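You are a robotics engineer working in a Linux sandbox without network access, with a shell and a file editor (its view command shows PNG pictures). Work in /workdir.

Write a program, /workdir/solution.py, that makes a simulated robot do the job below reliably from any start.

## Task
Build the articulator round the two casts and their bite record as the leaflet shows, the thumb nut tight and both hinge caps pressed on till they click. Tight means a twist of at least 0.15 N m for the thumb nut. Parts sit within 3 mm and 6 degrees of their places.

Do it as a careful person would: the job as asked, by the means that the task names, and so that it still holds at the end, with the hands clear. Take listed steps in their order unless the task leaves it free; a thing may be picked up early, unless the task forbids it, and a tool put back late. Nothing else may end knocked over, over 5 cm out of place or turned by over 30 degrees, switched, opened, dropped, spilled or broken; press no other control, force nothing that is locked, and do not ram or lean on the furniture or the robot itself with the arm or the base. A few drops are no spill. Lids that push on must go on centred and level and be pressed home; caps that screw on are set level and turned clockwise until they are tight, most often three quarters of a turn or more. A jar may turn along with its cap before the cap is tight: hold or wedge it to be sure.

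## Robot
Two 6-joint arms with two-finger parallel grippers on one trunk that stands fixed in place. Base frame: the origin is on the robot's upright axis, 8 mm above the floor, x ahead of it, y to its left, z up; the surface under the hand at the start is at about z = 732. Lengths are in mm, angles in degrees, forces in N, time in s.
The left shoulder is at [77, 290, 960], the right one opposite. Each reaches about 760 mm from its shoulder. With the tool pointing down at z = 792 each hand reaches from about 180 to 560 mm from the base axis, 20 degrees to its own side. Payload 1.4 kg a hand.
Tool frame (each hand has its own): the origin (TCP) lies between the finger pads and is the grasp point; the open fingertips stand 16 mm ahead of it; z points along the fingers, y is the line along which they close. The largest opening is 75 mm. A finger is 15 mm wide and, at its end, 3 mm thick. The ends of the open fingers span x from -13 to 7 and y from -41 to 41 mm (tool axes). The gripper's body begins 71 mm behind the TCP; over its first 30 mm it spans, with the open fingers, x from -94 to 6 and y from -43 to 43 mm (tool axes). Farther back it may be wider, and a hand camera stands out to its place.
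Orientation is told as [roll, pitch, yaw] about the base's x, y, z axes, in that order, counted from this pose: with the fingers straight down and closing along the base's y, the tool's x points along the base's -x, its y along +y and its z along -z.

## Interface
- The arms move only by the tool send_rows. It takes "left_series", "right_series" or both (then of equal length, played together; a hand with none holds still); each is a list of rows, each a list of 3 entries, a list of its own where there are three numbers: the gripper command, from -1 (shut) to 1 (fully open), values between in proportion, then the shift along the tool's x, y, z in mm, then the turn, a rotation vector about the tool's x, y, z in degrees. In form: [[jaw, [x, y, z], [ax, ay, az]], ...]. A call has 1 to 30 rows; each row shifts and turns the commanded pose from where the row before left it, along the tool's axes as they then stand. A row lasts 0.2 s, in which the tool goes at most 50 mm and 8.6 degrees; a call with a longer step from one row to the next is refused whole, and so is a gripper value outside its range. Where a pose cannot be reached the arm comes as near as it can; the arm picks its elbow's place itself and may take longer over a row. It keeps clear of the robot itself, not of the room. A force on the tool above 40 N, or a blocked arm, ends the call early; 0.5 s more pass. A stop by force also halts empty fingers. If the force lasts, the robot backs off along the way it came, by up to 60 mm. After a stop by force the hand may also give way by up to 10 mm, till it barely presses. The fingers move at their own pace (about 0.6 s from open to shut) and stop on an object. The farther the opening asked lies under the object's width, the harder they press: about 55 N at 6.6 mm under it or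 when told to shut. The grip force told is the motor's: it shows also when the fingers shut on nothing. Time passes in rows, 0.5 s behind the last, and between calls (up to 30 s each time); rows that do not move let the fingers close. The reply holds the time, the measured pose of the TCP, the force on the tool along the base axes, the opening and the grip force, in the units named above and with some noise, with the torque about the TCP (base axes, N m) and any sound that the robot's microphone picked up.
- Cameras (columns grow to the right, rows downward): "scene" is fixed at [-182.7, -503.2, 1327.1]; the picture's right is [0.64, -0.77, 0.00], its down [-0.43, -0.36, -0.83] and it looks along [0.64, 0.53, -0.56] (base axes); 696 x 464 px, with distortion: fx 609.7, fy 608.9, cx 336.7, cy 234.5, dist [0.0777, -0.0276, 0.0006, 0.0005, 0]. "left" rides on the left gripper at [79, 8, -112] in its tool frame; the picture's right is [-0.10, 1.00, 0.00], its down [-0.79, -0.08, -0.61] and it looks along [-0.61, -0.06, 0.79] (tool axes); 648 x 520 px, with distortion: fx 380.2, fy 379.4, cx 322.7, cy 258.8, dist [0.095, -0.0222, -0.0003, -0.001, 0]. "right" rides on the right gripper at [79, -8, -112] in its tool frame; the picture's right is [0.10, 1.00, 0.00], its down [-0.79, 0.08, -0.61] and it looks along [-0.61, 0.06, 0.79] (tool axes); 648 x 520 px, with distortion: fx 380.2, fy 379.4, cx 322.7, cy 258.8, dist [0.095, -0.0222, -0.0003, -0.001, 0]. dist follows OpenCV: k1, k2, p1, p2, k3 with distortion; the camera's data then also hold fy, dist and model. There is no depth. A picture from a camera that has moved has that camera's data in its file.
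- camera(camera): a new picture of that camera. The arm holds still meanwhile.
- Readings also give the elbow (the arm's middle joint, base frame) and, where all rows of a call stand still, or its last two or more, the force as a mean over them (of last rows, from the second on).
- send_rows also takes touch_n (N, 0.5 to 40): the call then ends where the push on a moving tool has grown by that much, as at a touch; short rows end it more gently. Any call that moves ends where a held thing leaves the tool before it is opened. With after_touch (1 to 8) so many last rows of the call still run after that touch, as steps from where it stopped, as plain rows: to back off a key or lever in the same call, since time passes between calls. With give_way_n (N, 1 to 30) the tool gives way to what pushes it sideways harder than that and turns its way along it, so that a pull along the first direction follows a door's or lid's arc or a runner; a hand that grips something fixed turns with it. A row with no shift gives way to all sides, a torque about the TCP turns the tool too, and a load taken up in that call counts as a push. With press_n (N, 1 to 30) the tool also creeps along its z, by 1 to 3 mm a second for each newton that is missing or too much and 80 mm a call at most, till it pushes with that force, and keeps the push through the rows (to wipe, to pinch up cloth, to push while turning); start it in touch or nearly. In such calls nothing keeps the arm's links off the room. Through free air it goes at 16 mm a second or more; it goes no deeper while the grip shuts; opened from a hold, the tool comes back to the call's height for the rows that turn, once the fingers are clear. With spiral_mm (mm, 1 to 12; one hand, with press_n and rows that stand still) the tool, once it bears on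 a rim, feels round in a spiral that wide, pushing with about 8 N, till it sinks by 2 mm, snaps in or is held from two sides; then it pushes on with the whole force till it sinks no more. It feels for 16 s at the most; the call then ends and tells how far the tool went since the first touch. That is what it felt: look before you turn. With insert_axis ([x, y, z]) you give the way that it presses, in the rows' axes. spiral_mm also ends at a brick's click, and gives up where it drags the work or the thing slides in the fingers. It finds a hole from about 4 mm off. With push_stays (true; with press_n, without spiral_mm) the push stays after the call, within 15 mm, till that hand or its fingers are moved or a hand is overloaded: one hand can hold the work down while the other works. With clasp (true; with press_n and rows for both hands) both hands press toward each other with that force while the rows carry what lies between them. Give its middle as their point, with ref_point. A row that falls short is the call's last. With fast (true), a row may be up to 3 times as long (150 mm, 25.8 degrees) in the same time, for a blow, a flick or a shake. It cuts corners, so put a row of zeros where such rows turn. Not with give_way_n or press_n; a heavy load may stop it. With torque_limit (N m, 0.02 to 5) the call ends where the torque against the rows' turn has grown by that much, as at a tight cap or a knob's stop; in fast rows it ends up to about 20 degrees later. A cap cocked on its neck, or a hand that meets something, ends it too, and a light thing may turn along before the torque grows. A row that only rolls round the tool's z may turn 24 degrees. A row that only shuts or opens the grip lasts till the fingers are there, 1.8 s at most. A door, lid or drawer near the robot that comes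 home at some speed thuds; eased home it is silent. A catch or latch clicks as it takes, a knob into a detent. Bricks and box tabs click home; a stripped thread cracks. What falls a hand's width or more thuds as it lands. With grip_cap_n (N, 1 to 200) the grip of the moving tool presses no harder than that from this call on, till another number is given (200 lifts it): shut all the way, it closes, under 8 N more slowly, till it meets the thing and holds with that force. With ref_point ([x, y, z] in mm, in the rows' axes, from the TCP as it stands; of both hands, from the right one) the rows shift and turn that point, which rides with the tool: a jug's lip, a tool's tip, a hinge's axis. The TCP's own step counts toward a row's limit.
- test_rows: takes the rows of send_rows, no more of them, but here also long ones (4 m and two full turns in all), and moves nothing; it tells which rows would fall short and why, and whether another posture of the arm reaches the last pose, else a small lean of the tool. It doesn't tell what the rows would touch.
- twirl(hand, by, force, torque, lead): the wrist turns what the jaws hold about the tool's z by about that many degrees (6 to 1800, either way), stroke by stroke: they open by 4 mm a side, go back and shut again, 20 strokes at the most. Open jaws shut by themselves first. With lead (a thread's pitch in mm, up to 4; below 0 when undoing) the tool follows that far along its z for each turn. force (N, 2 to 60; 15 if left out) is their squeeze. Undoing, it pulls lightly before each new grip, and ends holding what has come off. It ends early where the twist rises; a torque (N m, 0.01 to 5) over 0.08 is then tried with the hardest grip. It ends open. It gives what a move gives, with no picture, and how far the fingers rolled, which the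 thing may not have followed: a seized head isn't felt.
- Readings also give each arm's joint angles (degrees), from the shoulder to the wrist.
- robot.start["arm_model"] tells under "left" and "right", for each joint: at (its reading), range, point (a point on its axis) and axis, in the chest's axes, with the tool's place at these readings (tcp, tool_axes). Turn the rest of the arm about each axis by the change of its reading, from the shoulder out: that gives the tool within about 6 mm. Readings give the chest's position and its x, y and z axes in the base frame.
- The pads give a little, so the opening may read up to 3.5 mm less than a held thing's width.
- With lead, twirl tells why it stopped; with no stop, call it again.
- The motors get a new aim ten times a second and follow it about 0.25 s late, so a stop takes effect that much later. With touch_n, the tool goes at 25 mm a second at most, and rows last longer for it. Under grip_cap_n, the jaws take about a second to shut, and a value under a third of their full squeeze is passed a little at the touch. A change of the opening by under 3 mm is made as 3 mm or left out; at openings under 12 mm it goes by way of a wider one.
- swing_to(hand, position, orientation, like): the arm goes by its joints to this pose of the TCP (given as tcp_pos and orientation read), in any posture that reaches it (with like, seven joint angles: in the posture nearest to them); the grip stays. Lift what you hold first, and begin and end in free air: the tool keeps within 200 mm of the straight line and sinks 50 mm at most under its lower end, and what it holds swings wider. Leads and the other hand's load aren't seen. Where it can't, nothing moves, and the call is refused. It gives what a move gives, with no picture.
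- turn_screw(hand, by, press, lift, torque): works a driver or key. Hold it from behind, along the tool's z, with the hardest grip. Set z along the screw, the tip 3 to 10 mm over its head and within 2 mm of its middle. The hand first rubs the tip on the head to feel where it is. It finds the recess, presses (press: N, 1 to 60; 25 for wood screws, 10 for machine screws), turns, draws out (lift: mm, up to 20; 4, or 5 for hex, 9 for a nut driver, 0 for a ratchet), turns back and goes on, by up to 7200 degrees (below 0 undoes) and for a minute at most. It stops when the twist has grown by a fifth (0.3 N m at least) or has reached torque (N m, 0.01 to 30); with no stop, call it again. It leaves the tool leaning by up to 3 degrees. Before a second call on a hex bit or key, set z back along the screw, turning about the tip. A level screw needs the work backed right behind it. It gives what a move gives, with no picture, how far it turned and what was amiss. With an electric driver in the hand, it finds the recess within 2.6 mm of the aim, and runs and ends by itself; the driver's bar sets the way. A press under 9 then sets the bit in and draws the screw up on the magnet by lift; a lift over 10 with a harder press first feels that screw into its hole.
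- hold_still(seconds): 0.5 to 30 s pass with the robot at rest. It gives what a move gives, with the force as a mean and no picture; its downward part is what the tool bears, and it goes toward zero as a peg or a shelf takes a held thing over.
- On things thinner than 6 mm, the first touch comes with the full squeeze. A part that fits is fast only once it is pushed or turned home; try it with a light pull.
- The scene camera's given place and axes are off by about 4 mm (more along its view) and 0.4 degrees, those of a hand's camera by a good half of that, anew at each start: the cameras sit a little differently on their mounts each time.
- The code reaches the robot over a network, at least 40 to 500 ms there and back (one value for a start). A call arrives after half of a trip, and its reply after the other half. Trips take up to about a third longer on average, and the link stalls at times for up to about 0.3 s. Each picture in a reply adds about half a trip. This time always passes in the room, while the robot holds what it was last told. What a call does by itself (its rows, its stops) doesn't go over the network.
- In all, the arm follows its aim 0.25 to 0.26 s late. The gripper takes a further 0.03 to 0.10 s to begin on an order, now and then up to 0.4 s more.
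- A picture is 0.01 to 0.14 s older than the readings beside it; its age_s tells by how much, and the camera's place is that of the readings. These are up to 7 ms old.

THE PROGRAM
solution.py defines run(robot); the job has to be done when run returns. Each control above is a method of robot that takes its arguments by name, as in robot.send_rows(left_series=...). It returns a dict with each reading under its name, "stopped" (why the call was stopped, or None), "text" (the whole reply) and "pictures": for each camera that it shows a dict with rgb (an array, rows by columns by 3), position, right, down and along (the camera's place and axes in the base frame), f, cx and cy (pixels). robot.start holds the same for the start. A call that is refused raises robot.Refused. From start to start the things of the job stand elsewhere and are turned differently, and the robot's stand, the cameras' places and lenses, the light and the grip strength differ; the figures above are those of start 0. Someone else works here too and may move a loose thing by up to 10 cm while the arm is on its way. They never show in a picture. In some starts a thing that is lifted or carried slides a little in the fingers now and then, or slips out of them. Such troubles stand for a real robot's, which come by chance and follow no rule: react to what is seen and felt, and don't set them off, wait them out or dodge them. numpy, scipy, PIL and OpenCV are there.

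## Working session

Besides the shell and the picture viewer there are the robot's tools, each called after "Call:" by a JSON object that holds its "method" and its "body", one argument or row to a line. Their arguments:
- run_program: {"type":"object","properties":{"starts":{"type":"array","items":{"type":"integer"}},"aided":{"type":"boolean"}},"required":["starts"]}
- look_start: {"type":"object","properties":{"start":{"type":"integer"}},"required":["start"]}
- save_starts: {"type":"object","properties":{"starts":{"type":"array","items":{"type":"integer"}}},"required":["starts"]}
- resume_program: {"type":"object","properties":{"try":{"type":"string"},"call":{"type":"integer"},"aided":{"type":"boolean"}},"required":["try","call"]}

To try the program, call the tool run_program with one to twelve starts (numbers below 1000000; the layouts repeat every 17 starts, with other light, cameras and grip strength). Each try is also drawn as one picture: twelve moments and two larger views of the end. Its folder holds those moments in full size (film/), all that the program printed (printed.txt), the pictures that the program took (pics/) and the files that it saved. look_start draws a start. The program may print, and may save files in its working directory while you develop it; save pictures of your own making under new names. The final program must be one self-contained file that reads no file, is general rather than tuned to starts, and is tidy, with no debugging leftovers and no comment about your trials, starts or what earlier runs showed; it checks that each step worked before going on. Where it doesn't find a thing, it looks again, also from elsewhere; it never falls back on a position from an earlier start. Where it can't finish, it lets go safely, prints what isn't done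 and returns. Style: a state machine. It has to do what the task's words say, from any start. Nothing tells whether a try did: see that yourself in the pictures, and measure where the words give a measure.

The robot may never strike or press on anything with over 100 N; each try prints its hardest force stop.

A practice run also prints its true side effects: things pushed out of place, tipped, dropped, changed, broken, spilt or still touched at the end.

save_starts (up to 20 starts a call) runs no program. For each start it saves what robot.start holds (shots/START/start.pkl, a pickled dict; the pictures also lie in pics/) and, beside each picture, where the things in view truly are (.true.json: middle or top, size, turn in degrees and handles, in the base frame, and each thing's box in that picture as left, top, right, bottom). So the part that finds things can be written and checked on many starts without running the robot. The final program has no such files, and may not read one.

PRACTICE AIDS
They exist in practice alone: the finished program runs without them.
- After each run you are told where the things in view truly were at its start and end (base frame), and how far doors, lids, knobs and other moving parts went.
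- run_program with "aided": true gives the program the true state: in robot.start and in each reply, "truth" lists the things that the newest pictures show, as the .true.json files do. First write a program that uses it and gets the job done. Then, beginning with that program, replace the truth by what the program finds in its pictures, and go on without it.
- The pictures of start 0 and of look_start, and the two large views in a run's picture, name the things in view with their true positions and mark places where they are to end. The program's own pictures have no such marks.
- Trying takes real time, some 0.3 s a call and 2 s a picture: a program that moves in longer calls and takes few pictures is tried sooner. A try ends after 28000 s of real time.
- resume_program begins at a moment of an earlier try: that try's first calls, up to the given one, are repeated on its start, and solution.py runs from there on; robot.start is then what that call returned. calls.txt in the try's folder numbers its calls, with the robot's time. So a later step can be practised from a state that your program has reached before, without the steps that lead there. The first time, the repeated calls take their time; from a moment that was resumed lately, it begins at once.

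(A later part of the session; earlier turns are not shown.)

```bash
cd /workdir && cat src/h_world.py
```

```text
# ---------------------------------------------------------------------------
# Finding the things and keeping track of them
# ---------------------------------------------------------------------------

MODEL_ERROR = spread(0.15, 0.1)
CAMERA_ERROR = spread(0.5, 0.15)
ANYWHERE = spread([40, 40, 0.15], [0.15, 0.15, 15])
NUDGED = spread([4, 4, 0.1], [0.1, 0.1, 5])
PLAY = spread([1.5, 1.5, 0.5], [0.8, 0.8, 2])
SLID = spread(3, 5)
TUMBLED = spread(5, [10, 10, 6])
SLIDING = spread([6, 0.3, 7], [1.5, 9, 1.5])
LEVEL = np.linalg.inv(spread([1e3, 1e3, 0.6], [0.9, 0.9, 1e3]))
GOOD_FIT = 0.5


def carried(doubt, frame):
    """A doubt about a frame, in the axes that the frame is given in."""
    return adjoint(frame) @ doubt @ adjoint(frame).T


def in_fingers(rest, doubt):
    return carried(doubt, inverse(rest) @ pose(PAD))


def about_middle(shape, rest, doubt):
    return carried(doubt, pose(shape.middle, rest[:3, :3].T))


class Thing(Node):
    def __init__(self, belief, name, kind, seat=None, base=None):
        self.name, self.kind, self.shape, self.seat, self.base = name, kind, kind.shape, seat, base
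        self.found = self.fallen = self.set_on = self.fastened = False
        self.lead_over_twin = 0.0
        self.mishaps = collections.Counter()
        super().__init__(belief, None, np.eye(4), np.zeros((6, 6)))

    def attach(self, parent, rest, doubt):
        super().attach(parent, rest, self.possible(doubt))

    def possible(self, doubt):
        """A round thing's turn about its own axis neither shows nor matters."""
        keep = np.array([1, 1, 1, 1, 1, self.kind.period != ROUND])
        return doubt * keep * keep[:, None]

    @property
    def middle(self):
        return apply(self.placed, self.shape.middle)

    @property
    def done(self):
        return self.set_on and (self.fastened or self.kind not in (NUT, CAP))

    def misfit(self, place):
        """The shift of its middle, its turn and its tilt, counted from a place."""
        off = inverse(place) @ self.placed
        turn = 0.0 if self.kind.period == ROUND else wrap(yaw_of(off), self.kind.period)
        return self.middle - apply(place, self.shape.middle), turn, tilt_of(off)

    def sits(self, place, limits):
        shift, turn, tilt = self.misfit(place)
        if self.kind in (NUT, CAP) and not self.fastened:
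            shift, tilt = (shift - np.clip(shift[2], 0, self.kind.proud - 1) * UP) * [0.45, 0.45, 1], tilt / 2
        return norm(shift) < limits[0] and np.hypot(turn, tilt) < limits[1]

    def turns(self, first=0.0):
        return np.array([upright(0, 0, 0, first + yaw) for yaw in np.arange(0, 360, self.kind.period)])


class World:
    def __init__(self, robot):
        self.robot, self.belief = robot, Belief()
        self.bench = Node(self.belief, None, pose((0, 0, 738)), spread([0, 0, 15], [0.03, 0.03, 0]))
        self.left, self.right = self.hands = [Hand(robot, self.belief, name) for name in SIDE]
        self.left.other, self.right.other = self.right, self.left
        self.frame, self.leaflet, self.stand = fixtures = [
            Thing(self.belief, *named) for named in (("frame", FRAME), ("leaflet", LEAFLET), ("stand", STAND))]
        self.named = {thing.name: thing for thing in fixtures}
        for name, kind, seat, base in STEPS:
            self.named[name] = Thing(self.belief, name, kind, pose(seat), self.named[base])
        self.things = list(self.named.values())
        self.parts = self.things[len(fixtures):]
        self.site = None

    def study_fingers(self, hand):
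        """Finds how the camera sits on its mount from the outlines of the fingers."""
        fit = Fit(hand.picture(), finger_outlines(hand.gap), *self.belief.expect(hand.camera, hand.tool), reach=20)
        if fit.score > GOOD_FIT:
            self.belief.learn(hand.camera, hand.tool, fit.at, fit.information, fit.pull)

    def look(self, hand):
        sight = Sight(self, hand, hand.picture())
        sight.study()
        return sight

    def locate(self, part, sights):
        """Finds a part that may lie in any way: each sight proposes poses, and all of them together judge each pose."""
        proposals = []
        for first, sight in enumerate(sights):
            for rest in sight.proposals(part, part.kind.stances)[:16]:
                guess = inverse(sight.eye) @ self.bench.placed @ rest
                doubt = part.possible(about_middle(part.shape, rest, TUMBLED)) + MODEL_ERROR
                fit = Fit(sight.view, part.shape, guess, doubt, sight.screens(part, guess), 8)
                proposals.append((fit.merit * min(fit.seen, 0.7), sight.eye @ fit.at, first))
        proposals = sorted(proposals, key=lambda proposal: -proposal[0])[:24] + [(0, part.placed, 0)] * part.found
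        verdicts = [self.judge(part, placed, sights[first:] + sights[:first]) for _, placed, first in proposals]
        evidence, placed = max(verdicts, key=lambda verdict: verdict[0], default=(0, None))
        part.found = evidence > 0
        if part.found:
            parent = next((holder for holder, place in self.sockets(part)
                           if norm(apply(placed - holder.placed @ place, part.shape.middle)) < 10), self.bench)
            part.attach(parent, inverse(parent.placed) @ placed, spread(1.5, 3))
        return part.found

    def judge(self, part, placed, sights):
        """Fits a pose to all the sights; gives how strongly they speak for it, and the pose."""
        belief = Belief()
        node = Node(belief, None, placed, part.possible(about_middle(part.shape, placed, TUMBLED)))
        eyes = {sight: Node(belief, None, sight.eye, CAMERA_ERROR) for sight in sights}
        for sight, eye in eyes.items():
            fit = sight.fit_near(part, *belief.expect(eye, node))
            if fit.seen > 0.25 and fit.score > 0.4:
                belief.learn(eye, node, fit.at, fit.information, fit.pull, 25 * MODEL_ERROR)
        fits = [sight.fit_near(part, inverse(sight.eye) @ node.placed, 4 * MODEL_ERROR) for sight in sights]
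        witnesses = sum(fit.seen for sight, fit in zip(sights, fits) if fit.score > GOOD_FIT and sight.coloured(part, fit))
        likely = witnesses > 1.1 and self.vacant(part, apply(node.placed, part.shape.middle))
        return likely * sum(fit.evidence for fit in fits), node.placed

    def sockets(self, part):
        """What the part can be stuck into, and where."""
        holes = [(self.stand, turn @ pose(IN_STAND[part.name])) for turn in self.stand.turns() if part.name in IN_STAND]
        return holes + [(self.frame, other.seat) for other in self.parts if other.kind is part.kind]

    def solids(self, but):
        return [planes for thing in self.things if thing.found and thing is not but
                for planes in screens_of(thing.shape, thing.placed)]

    def vacant(self, thing, position):
        """Whether the thing could lie there: over the bench, and not where another thing is."""
        return self.on_bench(position) and outside(self.solids(thing), position) > 2

    def jostle(self, share=0.1):
        """The frame and all that is on it may have shifted under a touch, but seated parts tend to lie level."""
        self.belief.loosen(self.frame, NUDGED / 200, 1.0)
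        for part in self.parts:
            if part.parent is self.frame:
                self.belief.loosen(part, part.possible(share * PLAY), 1.0)
            if part.done:
                self.belief.learn(self.frame, part, upright(*part.rest[:2, 3], part.seat[2, 3], yaw_of(part.rest)), LEVEL)

    def place_of(self, part):
        """Where the leaflet draws the part."""
        return self.frame.placed @ part.seat

    def seat_of(self, part):
        """The part's place, but centred on what it goes onto."""
        drawn = self.place_of(part)
        if part.base is self.frame:
            return drawn
        carried = part.base.placed @ inverse(part.base.seat) @ part.seat
        meeting = part.kind.lead + max(part.base.seat[2, 3] - part.seat[2, 3], 0) * UP
        return shifted(drawn, (apply(carried, meeting) - apply(drawn, meeting)) * [1, 1, 0])

    def on_bench(self, position):
        if self.site is None:
            return 250 < position[0] < 750 and abs(position[1]) < 400
        x, y, _ = apply(inverse(self.site), position)
        return -220 < x < 370 and -520 < y < 470


class Sight:
    """What one picture tells of the world."""

    def __init__(self, world, hand, view):
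        self.world, self.belief, self.hand, self.camera, self.view = world, world.belief, hand, hand.camera, view
        self.eye, self.gripper = hand.camera.placed, gripper_shape(round(hand.gap))
        self.confirmed = []

    def study(self):
        """Learns from the surest fits first, so that they guide the others."""
        world = self.world
        fits = {thing: self.fit(thing) for thing in world.things if thing.found and self.in_view(thing)}
        for thing in sorted(fits, key=lambda thing: -fits[thing].score * min(fits[thing].support, 40) ** 0.25):
            if fits[thing].seen > 0.15:
                self.track(thing)
        for thing in world.things:
            if not (thing.found or thing.fallen or thing.name in IN_STAND) and (thing is world.frame or world.frame.parent):
                self.find(thing)

    def in_view(self, thing):
        middle = apply(inverse(self.eye), thing.middle)
        return middle[2] > 30 and norm(middle[:2]) - thing.shape.radius < middle[2]

    def screens(self, thing, at):
        """The solids that may hide the thing, in the camera's axes."""
        screens = screens_of(self.gripper, inverse(self.camera.rest))
        middle, back = apply(at, thing.shape.middle), inverse(self.eye)
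        for other in self.world.things:
            if other is not thing and other.found:
                other_at = back @ other.placed
                there = apply(other_at, other.shape.middle)
                if norm(unit(there) - unit(middle)) < other.shape.radius / norm(there) + thing.shape.radius / norm(middle) + 0.05:
                    screens += screens_of(other.shape, other_at)
        return screens

    def fit(self, thing, slack=None):
        expected, doubt = self.belief.expect(self.camera, thing)
        return self.fit_near(thing, expected, doubt if slack is None else 3 * doubt + slack)

    def fit_near(self, thing, expected, doubt):
        """The best fit within the doubt, by way of a search where that spans more than a few pixels."""
        shape, view, doubt, screens = thing.shape, self.view, doubt + MODEL_ERROR, self.screens(thing, expected)
        fits = [Fit(view, shape, expected, doubt, screens, 5)]
        if fits[0].seen > 0.15 and fits[0].score < 0.93:
            blur, guesses = fits[0].outline.variants(expected, doubt)
            if blur > 2:
                starts = search(view, shape, guesses, screens, 2 * int(min(1.5 * blur + 2, 45)), thing.kind.colour, 2)
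                fits += [Fit(view, shape, expected, doubt, screens, 6, start) for _, start in starts]
        return max(fits, key=lambda fit: fit.merit)

    def track(self, thing):
        fit = self.fit(thing)
        loose, held = thing.parent is self.world.bench, thing.parent is self.hand.tool
        if fit.seen > 0.35 and (fit.score < 0.8 or held):
            slack = thing.possible(in_fingers(thing.rest, SLIDING) if held else PLAY if thing.done else
                                   about_middle(thing.shape, thing.rest, NUDGED) if loose and not thing.fallen else SLID)
            moved = self.fit_slidden(thing, slack) if held else self.fit(thing, slack)
            if moved.merit > fit.merit + 0.08 and moved.score > GOOD_FIT + 0.05 and moved.seen > 0.3:
                self.belief.loosen(thing, slack, 1.0)
                fit = moved
        if fit.score > GOOD_FIT and fit.seen > 0.2:
            self.learn(thing, fit)
            if thing.kind is PLATE and loose:
                self.tell_from_twin(thing, fit.at)
        elif loose and fit.seen > 0.5 and fit.score < 0.3 and thing is not self.world.leaflet:
            thing.found = False

    def tell_from_twin(self, plate, at):
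        """A quarter turn leaves the plate's outline as it is; only its recess and its foot tell which way it lies."""
        quarter, screens = upright(0, 0, 0, 90), self.screens(plate, at)
        own, twin = (Fit(self.view, plate.shape, guess, 10 * MODEL_ERROR, screens, 4).evidence for guess in (at, at @ quarter))
        plate.lead_over_twin = 0.8 * plate.lead_over_twin + own - twin
        if plate.lead_over_twin < 0:
            plate.lead_over_twin *= -1
            plate.attach(plate.parent, plate.rest @ quarter, spread(1, 1))

    def fit_slidden(self, thing, slack):
        """A held thing slides down along the pads and turns about the line between them."""
        expected, doubt = self.belief.expect(self.camera, thing)
        screens, down = self.screens(thing, expected), self.hand.tool.placed[2, :3] * [-1, 0, -1]
        guesses = [inverse(self.camera.rest) @ pose(PAD, rot("y", turn)) @ pose(slide * down - PAD) @ thing.rest
                   for turn in (-36, -27, -19, -12, -7, -3, 0, 3, 7, 12, 19, 27, 36) for slide in range(-4, 21, 4)]
        starts = [start for _, start in search(self.view, thing.shape, guesses, screens, 8, thing.kind.colour, 4)]
        fits = [Fit(self.view, thing.shape, expected, doubt + slack + MODEL_ERROR, screens, 6, start)
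                for start in starts + [expected]]
        return max(fits, key=lambda fit: fit.merit)

    def learn(self, thing, fit):
        error = MODEL_ERROR * (100 if thing is self.world.leaflet else 1)
        self.belief.learn(self.camera, thing, fit.at, fit.information, fit.pull, error)
        self.eye = self.camera.placed
        self.confirmed.append(thing)

    def find(self, thing):
        """Looks for a thing that stands upright anywhere on the bench."""
        world, finds = self.world, []
        bench, doubt = self.belief.expect(self.camera, world.bench)
        for rest in self.proposals(thing, [np.eye(4)])[:10]:
            prior = carried(doubt, inverse(rest)) + thing.possible(ANYWHERE) + MODEL_ERROR
            fit = Fit(self.view, thing.shape, bench @ rest, prior, self.screens(thing, bench @ rest), 8)
            score, seen = (0.45, 0.2) if thing is world.leaflet else (0.6, 0.6)
            if fit.score > score and fit.seen > seen and self.coloured(thing, fit):
                finds.append((fit, rest))
        if not finds:
            return
        fit, rest = max(finds, key=lambda find: find[0].score)
        thing.attach(world.bench, rest, ANYWHERE)
        thing.found, thing.lead_over_twin = True, 0.0
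        self.learn(thing, fit)
        if world.site is None:
            world.site = thing.placed
        if thing is world.stand:
            self.fill_stand()

    def coloured(self, thing, fit):
        inner = (fit.outline.pixels - 3 * fit.outline.normals)[fit.outline.contour]
        return not thing.kind.colour or self.view.sample(inner[None], self.view.colour(thing.kind.colour)).mean() > 0.3

    def proposals(self, thing, stances):
        """Poses over the bench in which the thing would fit the picture, the likeliest first."""
        world, shape, found = self.world, thing.shape, []
        bench, reach = inverse(self.eye) @ world.bench.placed, 16 + 2 * int(min(shape.radius / 12, 14))
        spots = self.behind_frame if thing is world.leaflet else self.blobs if thing.kind.colour else self.sweep
        for stance in stances:
            for rests in spots(thing, bench, stance):
                guesses = [bench @ rest @ stance for rest in rests]
                for score, start in search(self.view, shape, guesses, self.screens(thing, guesses[0]), reach, thing.kind.colour, 3):
                    start = start @ inverse(stance)
                    position = self.on_plane(bench, start[:3, 3], rests[0][2, 3])
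                    found.append((score, upright(*position, yaw_of(inverse(bench) @ start)) @ stance))
        return [rest for _, rest in sorted(found, key=lambda item: -item[0])]

    def fill_stand(self):
        """The posts and the pin stand in the stand's holes; each is confirmed before it is gripped."""
        world = self.world
        nearer = min(world.stand.turns(), key=lambda turn: norm(apply(world.stand.placed @ turn, IN_STAND["left post"])
                                                                - world.frame.middle))
        for name, hole in IN_STAND.items():
            thing = world.named[name]
            if thing.parent in (None, world.stand):
                lean = 2.0 if thing.kind is PIN else 0.5
                thing.attach(world.stand, nearer @ pose(hole), spread([0.4, 0.4, 0.3], [lean, lean, 1.5]))
                thing.found = True

    @staticmethod
    def on_plane(bench, ray, height):
        """Where a ray meets the level plane at a height over the bench, in the bench's axes."""
        eye, way = inverse(bench)[:3, 3], ray @ bench[:3, :3]
        return eye + way * (height - eye[2]) / min(way[2], -1e-6)

    def behind_frame(self, *_):
        site = inverse(self.world.bench.placed) @ self.world.site
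        yield [site @ upright(x, y, 0, yaw) for x in range(190, 320, 30) for y in range(-120, 121, 40) for yaw in (-4, 0, 4)]

    def blobs(self, thing, bench, stance):
        """For each patch of the thing's colour and size, the ways in which it might lie there; once fallen, also on top of things."""
        world, shape = self.world, thing.shape
        mask = (self.view.colour(thing.kind.colour) > 0.5).astype(np.uint8)
        for corners in self.gripper.corners:
            hull = cv2.convexHull(self.view.project(apply(inverse(self.camera.rest), corners)).astype(np.int32))
            cv2.polylines(cv2.fillConvexPoly(mask, hull, 0), [hull], True, 0, 9)
        mask = cv2.morphologyEx(mask, cv2.MORPH_OPEN, np.ones((3, 3), np.uint8))
        _, _, stats, centres = cv2.connectedComponentsWithStats(mask)
        middle, solids, found = apply(stance, shape.middle)[2], world.solids(thing), []
        for area, ray in zip(stats[1:, cv2.CC_STAT_AREA], self.view.rays(centres)[1:]):
            for floor in range(0, 121 if thing.fallen else 1, 15):
                position = self.on_plane(bench, ray, floor + middle)
                size = shape.radius * self.view.focal[0] / max(apply(bench, position)[2], 1)
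                there = apply(world.bench.placed, position)
                if 0.3 < area / size ** 2 < 5 and world.vacant(thing, there):
                    if not floor or outside(solids, there - middle * UP) < 8:
                        yaws = thing.kind.yaws(stance, 15 if shape.radius < 60 else 7.5)
                        found.append((-area, [upright(*position[:2], floor, yaw) for yaw in yaws]))
        return [rests for _, rests in sorted(found, key=lambda item: item[0])[:8]]

    def sweep(self, thing, bench, stance, cell=1.5):
        """The likeliest places of the thing's outline, in the picture redrawn as if taken from straight above."""
        middle = apply(stance, thing.shape.middle)[2]
        y, x = np.mgrid[-560:660:cell, 180:860:cell].astype(np.float32)
        height = middle if thing.kind.period == ROUND else 2 * middle
        pixels = self.view.project(apply(bench, np.stack([x, y, np.full_like(x, height)], -1)))
        rows, columns = np.nonzero(self.view.inside(pixels))
        if middle > 20 or not len(rows):
            return []
        window = np.s_[rows.min():rows.max() + 1, columns.min():columns.max() + 1]
        x, y, pixels = x[window], y[window], pixels[window]
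        shown = padded(self.view.inside(pixels).astype(np.float32), 0)
        maps = [layer * shown for layer in edge_maps(self.view.sample(pixels))]
        points, _, outward, _, contour = thing.shape.seen_from(1e4 * stance[2, :3] + 1)
        chosen = np.flatnonzero(contour)[::max(1, contour.sum() // 60)]
        found = []
        for yaw in thing.kind.yaws(stance, 4):
            turned = upright(0, 0, 0, yaw) @ stance
            offsets = np.round(apply(turned, points[chosen]) / cell).astype(int) + SEARCH_PAD
            score = sum(maps[b][row:row + x.shape[0]:2, column:column + x.shape[1]:2]
                        for b, (column, row, _) in zip(direction_bins(outward[chosen] @ turned[:3, :3].T), offsets))
            _, top, _, (column, row) = cv2.minMaxLoc(score)
            position = np.array([x[2 * row, 2 * column], y[2 * row, 2 * column], middle])
            if top > 0.4 * len(chosen) and self.world.vacant(thing, apply(self.world.bench.placed, position + 20 * thing.fallen * UP)):
                found.append((-top, [upright(*position[:2], 0, yaw)]))
        return [rests for _, rests in sorted(found, key=lambda item: item[0])[:12 if thing.fallen else 4]]
```

```bash
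cd /workdir && cat src/a_geometry.py src/b_shape.py src/c_parts.py
```

```text
import collections
import functools
import itertools
import re
from dataclasses import dataclass, replace

import cv2
import numpy as np
from scipy.spatial import ConvexHull
from scipy.spatial.distance import cdist
from scipy.spatial.transform import Rotation

# ---------------------------------------------------------------------------
# Poses are 4 x 4 matrices in mm; angles are in degrees, twists in mm and rad
# ---------------------------------------------------------------------------

UP = np.array([0.0, 0.0, 1.0])
DOWNWARD = np.diag([-1.0, 1.0, -1.0])


def rot(axis, degrees):
    c, s = np.cos(np.radians(degrees)), np.sin(np.radians(degrees))
    if axis == "x":
        return np.array([[1, 0, 0], [0, c, -s], [0, s, c]])
    if axis == "y":
        return np.array([[c, 0, s], [0, 1, 0], [-s, 0, c]])
    return np.array([[c, -s, 0], [s, c, 0], [0, 0, 1]])


def pose(position=(0, 0, 0), rotation=None):
    out = np.eye(4)
    out[:3, 3] = position
    if rotation is not None:
        out[:3, :3] = rotation
    return out


def upright(x, y, z, yaw=0.0):
    return pose((x, y, z), rot("z", yaw))


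def inverse(a):
    return pose(-a[:3, :3].T @ a[:3, 3], a[:3, :3].T)


def apply(a, points):
    return np.asarray(points, float) @ a[:3, :3].T + a[:3, 3]


def shifted(a, shift):
    return pose(a[:3, 3] + shift, a[:3, :3])


def from_twist(twist):
    return pose(twist[:3], cv2.Rodrigues(np.asarray(twist[3:], float))[0])


def to_twist(a):
    r = a[:3, :3]
    axis = np.array([r[2, 1] - r[1, 2], r[0, 2] - r[2, 0], r[1, 0] - r[0, 1]]) / 2
    sine, cosine = np.linalg.norm(axis), (np.trace(r) - 1) / 2
    if cosine < -0.9:
        return np.r_[a[:3, 3], Rotation.from_matrix(r).as_rotvec()]
    return np.concatenate([a[:3, 3], axis * (np.arctan2(sine, cosine) / max(sine, 1e-12))])


def skew(v):
    return np.array([[0, -v[2], v[1]], [v[2], 0, -v[0]], [-v[1], v[0], 0]])


def adjoint(a):
    """Carries a twist from the frame a into the frame that a is given in."""
    out = np.zeros((6, 6))
    out[:3, :3] = out[3:, 3:] = a[:3, :3]
    out[:3, 3:] = skew(a[:3, 3]) @ a[:3, :3]
    return out


def spread(mm, degrees):
    """Covariance of a twist from its standard deviations."""
    return np.diag(np.r_[np.ones(3) * mm, np.radians(np.ones(3) * degrees)] ** 2)


def yaw_of(a):
    return np.degrees(np.arctan2(a[1, 0] - a[0, 1], a[0, 0] + a[1, 1]))


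def tilt_of(a):
    return np.degrees(np.arccos(np.clip(a[2, 2], -1, 1)))


def wrap(degrees, period=360.0):
    return (degrees + period / 2) % period - period / 2


def norm(v):
    return np.linalg.norm(v, axis=-1)


def unit(v):
    return v / np.maximum(np.linalg.norm(v, axis=-1, keepdims=True), 1e-9)


# ---------------------------------------------------------------------------
# Shapes: unions of convex solids, with the edges that a camera can see
# ---------------------------------------------------------------------------

def rectangle(x0, x1, half_y, y=0.0):
    return np.array([[x0, y - half_y], [x1, y - half_y], [x1, y + half_y], [x0, y + half_y]], float)


def circle(radius, x=0.0, y=0.0, n=32):
    angles = np.arange(n) * 2 * np.pi / n
    return np.c_[x + radius * np.cos(angles), y + radius * np.sin(angles)]


def mirrored(half):
    """An outline from its left half, given from the rear to the front."""
    return np.array(list(half) + [(x, -y) for x, y in reversed(half) if y], float)


def halfspaces(points):
    return np.unique(ConvexHull(points).equations.round(5), axis=0)


def outside(solids, points):
    """How far, at least, each point is from the convex solids."""
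    return np.min([(points @ planes[:, :3].T + planes[:, 3]).max(-1) for planes in solids], 0, initial=np.inf)


def hidden(solids, eye, points, slack=0.4):
    """Which points have one of the convex solids between them and the eye."""
    out = np.zeros(len(points), bool)
    rays = points - eye
    for planes in solids:
        start = planes[:, :3] @ eye + planes[:, 3] + slack
        rate = rays @ planes[:, :3].T
        rate[np.abs(rate) < 1e-9] = 1e-9
        t = -start / rate
        enter = np.where(rate < 0, t, 0).max(1)
        out |= enter < np.where(rate > 0, t, 1).min(1).clip(None, 1)
    return out


class Shape:
    """Its edges under the height shade lie in its own shadow, and count only where it is seen from below."""

    def __init__(self, spacing=2.0, colour=None, shade=-np.inf):
        self.spacing, self.colour, self.shade = spacing, colour, shade
        self.solids, self.corners = [], []
        self.samples = np.zeros((0, 16))

    def edge(self, a, b, n1, n2, radius, crease, weight, sunk=0.0):
        """Samples of an edge between two faces, rounded off by the radius, perhaps sunk into a solid."""
        length = norm(b - a)
        count = max(1, int(round((length - 2) / self.spacing)))
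        margin = min(1.0 / length, 0.5)
        along = margin + (1 - 2 * margin) * (np.arange(count) + 0.5) / count
        core = a + along[:, None] * (b - a) - radius * (n1 + n2) / (1 + n1 @ n2)
        weight *= min(1.0, length / count / self.spacing)
        rest = np.r_[(b - a) / length, n1, n2, radius, crease * weight, weight, sunk]
        self.samples = np.vstack([self.samples, np.c_[core, np.tile(rest, (count, 1))]])

    def solid(self, points):
        self.solids.append(halfspaces(points))
        self.corners.append(np.asarray(points, float))
        return self

    def prism(self, outline, z0, z1, radius=0.0, top=1.0, side=1.0, foot=1.0, crease=0.3, at=np.eye(4)):
        """An upright prism; top, side and foot are the weights of those edges."""
        n, axes = len(outline), at[:3, :3]
        low, high = (apply(at, np.c_[outline, np.full(n, z)]) for z in (z0, z1))
        normals = np.cross(unit(np.roll(low, -1, 0) - low), axes[:, 2])
        for i in range(n):
            j = (i + 1) % n
            if top:
                self.edge(high[i], high[j], axes[:, 2], normals[i], radius, crease, top)
            if foot:
                self.edge(low[i], low[j], -axes[:, 2], normals[i], radius, crease, foot)
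            if side:
                sharp = normals[i - 1] @ normals[i] < 0.9
                self.edge(low[i], high[i], normals[i - 1], normals[i], radius * sharp, crease * sharp, side)
        return self.solid(np.vstack([low, high]))

    def hole(self, outline, z, weight=0.5, sunk=0.0):
        rim = np.c_[outline, np.full(len(outline), z - sunk)]
        for a, b in zip(rim, np.roll(rim, -1, 0)):
            self.edge(a, b, UP, np.cross(UP, unit(b - a)), 0.0, 1.0, weight, sunk)
        return self

    def contour(self, points, outward, toward, weight=1.0):
        """A line that is an outline for any eye lying roughly in the direction toward."""
            side = unit(np.cross(b - a, toward))
            side *= np.sign(side @ outward)
            front = unit(np.cross(side, b - a))
            self.edge(a, b, unit(front + 0.1 * side), unit(0.1 * side - front), 0.0, 0.0, weight)
        return self

    def box(self):
        corners = np.vstack(self.corners)
        return np.array([corners.min(0), corners.max(0)])

    @property
    def middle(self):
        return self.box.mean(0)

    def radius(self):
        return norm(np.vstack(self.corners) - self.middle).max()

    def skin(self):
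        """Some points all over the shape."""
        points = np.vstack(self.corners + [self.samples[:, :3]])
        return points[np.unique(np.round(points / 8), axis=0, return_index=True)[1]]

    def lying(self, rotation):
        """The pose in which the shape, turned so, touches a level top with its middle over the origin."""
        x, y, _ = rotation @ self.middle
        return pose((-x, -y, -(np.vstack(self.corners) @ rotation[2]).min()), rotation)

    def footings(self):
        """The outward directions of the faces that it can rest on without tipping, the steadiest first."""
        centre = np.average([corners.mean(0) for corners in self.corners], 0,
                            [ConvexHull(corners).volume for corners in self.corners])
        planes = halfspaces(np.vstack(self.corners))
        heights = -planes @ np.r_[centre, 1]
        feet = np.c_[centre + heights[:, None] * planes[:, :3], np.ones(len(planes))]
        return [planes[i, :3] for i in np.argsort(heights) if (planes @ feet[i]).max() < 0.002]

    def seen_from(self, eye):
        """Points, outward directions and weights of the edges seen from the eye."""
        s = self.samples
        to_eye = unit(eye - s[:, :3])
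        facing1, facing2 = (s[:, 6:9] * to_eye).sum(1), (s[:, 9:12] * to_eye).sum(1)
        contour = facing1 * facing2 < 0
        weight = np.where(contour, s[:, 14], s[:, 13] * (np.minimum(facing1, facing2) > 0.2))
        keep = (weight > 0) & ((s[:, 2] > self.shade) | (eye[2] < self.shade))
        s, to_eye, contour, weight = s[keep], to_eye[keep], contour[keep], weight[keep]
        middle = unit(s[:, 6:9] + s[:, 9:12])
        across = unit(np.cross(s[:, 3:6], to_eye))
        across *= np.where((across * middle).sum(1) < 0, -1, 1)[:, None]
        points = s[:, :3] + s[:, 12:13] * np.where(contour[:, None], across, middle)
        lifted = points + (0.3 + 0.5 * s[:, 12:13]) * middle + 1.5 * to_eye + s[:, 15:] * UP
        keep = ~hidden(self.solids, eye, lifted, 0.05)
        return points[keep], s[keep, 3:6], across[keep], weight[keep], contour[keep]


# ---------------------------------------------------------------------------
# The gripper
# ---------------------------------------------------------------------------

WIDE_OPEN, SPARE_OPENING = 75.0, 16.0
PAD = np.array([0.0, 0.0, 10.0])
FINGER_OUTER = np.array([(6.0, 2.8, 14.3), (6.16, 7.53, -12.72), (6.4, 23.14, -50.6)])
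FINGER_INNER = np.array([(5.4, 0.03, 14.46), (-5.13, 0.0, 14.52), (-18.7, 0.08, -0.82), (-45.8, 1.96, -30.6)])
FINGER_SECTIONS = ((15, -5.3, 0, 2.8), (-13, -30, 0.5, 7.5), (-55, -69, 2, 25), (-70, -84, 2, 25))


def finger_outlines(gap):
    shape = Shape(1.5)
    for side in (1, -1):
        outer, inner = ((line + [0, gap / 2, 0]) * [1, side, 1] for line in (FINGER_OUTER, FINGER_INNER))
        toward = unit(np.array([79, -side * gap / 2, -100.0]))
        tip = np.array([outer[0] + [0, 0.6 * side, 0.58], inner[0] + [0, -0.6 * side, 0.58]])
        shape.contour(outer, [0, side, 0], toward).contour(tip, UP, toward, 3).contour(inner, [0, -side, 0], toward)
    return shape


@functools.lru_cache(maxsize=None)
def gripper_shape(gap):
    shape = Shape()
    for side in (1, -1):
        for pair in zip(FINGER_SECTIONS, FINGER_SECTIONS[1:]):
            shape.solid([(x, side * (gap / 2 + y), z) for z, back, *ys in pair for x in (6.2, back) for y in ys])
    return shape.solid(list(itertools.product((-94, 6), (-50, 50), (-100, -67))))


# ---------------------------------------------------------------------------
# The parts. Each has its origin under its middle, x toward the hinge, z up
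# ---------------------------------------------------------------------------

CAST = mirrored([(28.5, 29), (-1.5, 29), (-22.5, 19), (-28.5, 0)])
TEETH_OUTSIDE = mirrored([(18, 26.9), (0, 23.2), (-14, 17.7), (-20.7, 8), (-22.3, 0)])
TEETH_INSIDE = mirrored([(17, 15), (0, 11), (-10, 8), (-15, 4), (-17, 0)])


def frame_shape():
    shape = Shape(3).prism(rectangle(47.6, 84, 74), 3.2, 28, 1.9, foot=0.7)
    shape.prism(rectangle(-30, 48.6, 36), 3.2, 18.3, 1.9, foot=0.7)
    shape.prism(rectangle(-84, -29, 20), 3.2, 18.4, 1.9, foot=0.7)
    shape.hole(rectangle(-12.3, 29.3, 16.45), 18.3, 0.3, 1.6).hole(circle(9.7, -63.1), 18.4, 0.3, 1.7)
    for y in (55.1, -55.1):
        shape.hole(rectangle(57.5, 74.1, 6.5, y), 28, 0.3, 1.5)
    return shape


def incisal_table_shape():
    shape = Shape(shade=6.9).prism(circle(15), 7, 22, 1).prism(circle(9), 0, 7, top=0, crease=0.5)
    return shape.hole(circle(7.9), 22, 0.3).hole(circle(4.9), 22, 0.3, 3.2)


def plate_shape():
    shape = Shape(2, "blue", 7.9).prism(rectangle(-27, 27, 27), 8, 20, 1.7)
    shape.prism(rectangle(-20, 20, 16), 0, 8, 1, top=0, side=0.3, foot=0.3, crease=1)
    return shape.hole(rectangle(-18.7, 18.7, 14.5), 20, 0.3, 1.8)


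def with_teeth(shape, roots, tips):
    for a, b, c, d in zip(TEETH_OUTSIDE, TEETH_OUTSIDE[1:], TEETH_INSIDE, TEETH_INSIDE[1:]):
        shape.solid([(*corner, z) for corner in (a, b, c, d) for z in (roots, tips)])
        a, b = np.r_[a, tips], np.r_[b, tips]
        shape.edge(a, b, np.sign(tips - roots) * UP, np.cross(unit(b - a), UP), 2.6, 0, 0.3)
    return shape


def lower_cast_shape():
    shape = Shape(2, "yellow", 7.9).prism(CAST, 8, 23.4, 0.5, crease=0.5)
    return with_teeth(shape.prism(rectangle(-18, 18, 14), 0, 8, top=0, side=0.3, foot=0.3, crease=1), 23.4, 39.1)


def record_shape():
    outline = mirrored([(24, 31.4), (-0.3, 27.1), (-17, 18.2), (-23.9, 7.3)])
    return Shape(2, "purple").prism(outline, 0, 11, 0.1, crease=0.2)


def upper_cast_shape():
    shape = with_teeth(Shape(2, "green", 16).prism(CAST, 16.5, 36, 0.5, crease=0.5), 16.5, 0)
    shape.prism(circle(2.95, 0.6, n=16), 46, 59.6, foot=0, top=0.3, side=0.3)
    return shape.prism(circle(3, 19.6, n=16), 41.6, 42.6, foot=0, side=0, top=0.2, crease=1)


def post_shape():
    shape = Shape().prism(rectangle(-11, 11, 9), 20, 96, 1.3, crease=0.5, foot=0.5)
    shape.prism(rectangle(-8, 8, 6), 0, 20, 0.5, top=0, side=0.5, foot=0.3)
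    angles = np.linspace(-1.05, 1.05, 8)
    for side in (1, -1):
        shape.prism(side * 9 * np.c_[np.cos(angles), np.sin(angles)], 96, 112, foot=0, top=0.3, side=0.6)
    return shape


def arm_shape():
    shape = Shape().prism(rectangle(-75, 60, 13), 0.6, 12, 1.6, foot=0.5, crease=0.5)
    shape.prism(rectangle(59.2, 75, 45), 0, 12, 1.6, foot=0.5, crease=0.5)
    for ends in ((45, 67), (-67, -45)):
        shape.prism(circle(3.8, n=16), *ends, top=0.3, side=0.3, foot=0.3, crease=0, at=pose((67, 0, 6), rot("x", -90)))
    for radius, x in ((3.85, 29), (3.85, 10), (4.5, -61.7)):
        shape.hole(circle(radius, x, n=16), 12, 1.5)
    return shape


def nut_shape():
    return Shape().prism(circle(12.3), 0, 13.3).hole(circle(11.35), 14.4).hole(circle(3.15, n=16), 14.4, 1)


def cap_shape():
    return Shape(2, "red").prism(circle(13.9), 0, 14.9, 0.6, crease=0)


def pin_shape():
    shape = Shape().prism(circle(8.9), 94, 114, 0.8, crease=0)
    return shape.prism(circle(4, n=16), 0, 95, top=0, foot=0, side=0.7)


def leaflet_shape():
    board = pose((-96, 0, 2), rot("y", -60))
    shape = Shape(8).prism(rectangle(0, 297, 210), -3.5, 0, crease=0, at=board)
    lines = [[(x, -201, 0), (x, 201, 0)] for x in (7.5, 93, 180, 266.5)]
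    lines += [[(7.5, y, 0), (266.5, y, 0)] for y in (-201, -101, 0, 101, 201)]
    for line in lines:
        shape.contour(apply(board, line), [1, 1, 1], board[:3, 2], 0.5)
    return shape.prism(rectangle(-90, 96, 200), 0, 3, top=0, side=0, foot=0)


@dataclass(frozen=True)
class Grip:
    """The fingers close across the part, turned by yaw, at x, on a band round the height level; their tips go down to low."""
    width: float
    level: float
    low: float
    x: float = 0.0
    yaw: float = 0.0
    cost: float = 0.0

    @property
    def opening(self):
        return min(self.width + SPARE_OPENING, WIDE_OPEN)


def both_ways(*grips):
    return tuple(replace(grip, yaw=grip.yaw + turn) for grip in grips for turn in (0, 180))


@dataclass(frozen=True, eq=False)
class Kind:
    shape: Shape
    colour: str = None
    period: float = 360.0       # the turn after which it looks the same; ROUND for any turn
    grips: tuple = ()
    squeeze: float = 25.0       # N
    mouth: float = 8.0          # how far above its seat it first meets what takes it
    lead: tuple = (0, 0, 0)     # the point of it that goes in first
    proud: float = 3.5          # how far above its seat it may stand when it is let go
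    reversible: bool = False    # whether it is the same upside down

    def stances(self):
        """The different ways in which it can lie on the bench, upright first."""
        turns = [rot("z", yaw) @ rot("x", flip) for yaw in np.arange(0, 360, self.period)
                 for flip in ((0, 180) if self.reversible else (0,))]
        downs = [-UP]
        for down in self.shape.footings:
            if cdist([turn @ down for turn in turns], downs).min() > 0.15:
                downs.append(down)
        return [self.shape.lying(rot("y", np.degrees(np.arccos(-z))) @ rot("z", -np.degrees(np.arctan2(y, x))))
                for x, y, z in downs]

    def yaws(self, stance, step):
        return np.arange(0, self.period if abs(stance[2, 2]) > 0.999 else 360, step)


ROUND = 15.0
FRAME = Kind(frame_shape(), "black")
LEAFLET = Kind(leaflet_shape())
STAND = Kind(Shape(3, "wood").prism(rectangle(-25, 25, 75), 0.2, 30, 1.5), "wood", 180)
INCISAL_TABLE = Kind(incisal_table_shape(), "ivory", ROUND, (Grip(30, 14.5, 10),), mouth=7)
PLATE = Kind(plate_shape(), "blue", 180, (Grip(54, 14, 10.5), Grip(54, 14, 10.5, yaw=90, cost=0.3)))
LOWER_CAST = Kind(lower_cast_shape(), "yellow", 360, both_ways(Grip(58, 16, 11, x=7), Grip(57, 16, 11, yaw=90, cost=1)), 35)
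RECORD = Kind(record_shape(), "purple", 360, both_ways(Grip(48, 5.5, 2.2, yaw=90), Grip(59, 5.5, 2.2, x=8, cost=1)),
              15, 3.5, proud=1.8, reversible=True)
UPPER_CAST = Kind(upper_cast_shape(), "green", 360, both_ways(Grip(58, 26, 20, x=7), Grip(57, 26, 20, yaw=90, cost=1)),
                  35, 3.5, proud=1.8)
POST = Kind(post_shape(), None, 180, (Grip(18, 78, 72), Grip(22, 78, 72, yaw=90)), 40, 20, proud=8)
ARM = Kind(arm_shape(), None, 360, both_ways(Grip(26, 6, 2.5, x=19)), 50, 24, (10, 0, 0), 3.2, reversible=True)
NUT = Kind(nut_shape(), "brass", ROUND, (Grip(24, 7, 3),), 35, 12, proud=8.5, reversible=True)
CAP = Kind(cap_shape(), "red", ROUND, (Grip(27, 7.5, 3.5),), 30, 8, proud=4.2)
PIN = Kind(pin_shape(), None, ROUND, (Grip(18, 104, 97),), 35, 88, proud=5)

# The leaflet's steps: each part's name and kind, its seat on the frame, and what it goes onto.
STEPS = (
    ("incisal table", INCISAL_TABLE, (-63, 0, 10.3), "frame"),
    ("mounting plate", PLATE, (8.8, 0, 10), "frame"),
    ("lower cast", LOWER_CAST, (8.5, 0, 22), "mounting plate"),
    ("bite record", RECORD, (7, 0, 58.5), "lower cast"),
    ("upper cast", UPPER_CAST, (8.5, 0, 65.5), "bite record"),
    ("left post", POST, (66, 55, 8), "frame"),
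    ("right post", POST, (66, -55, 8), "frame"),
    ("arm", ARM, (-1, 0, 102), "upper cast"),
    ("thumb nut", NUT, (9, 0, 114), "upper cast"),
    ("left cap", CAP, (66, 55, 115.3), "left post"),
    ("right cap", CAP, (66, -55, 115.3), "right post"),
    ("incisal pin", PIN, (-63, 0, 26), "arm"),
)
IN_STAND = {"left post": (0, 50, 10), "right post": (0, -50, 10), "incisal pin": (0, 0, 5)}
```

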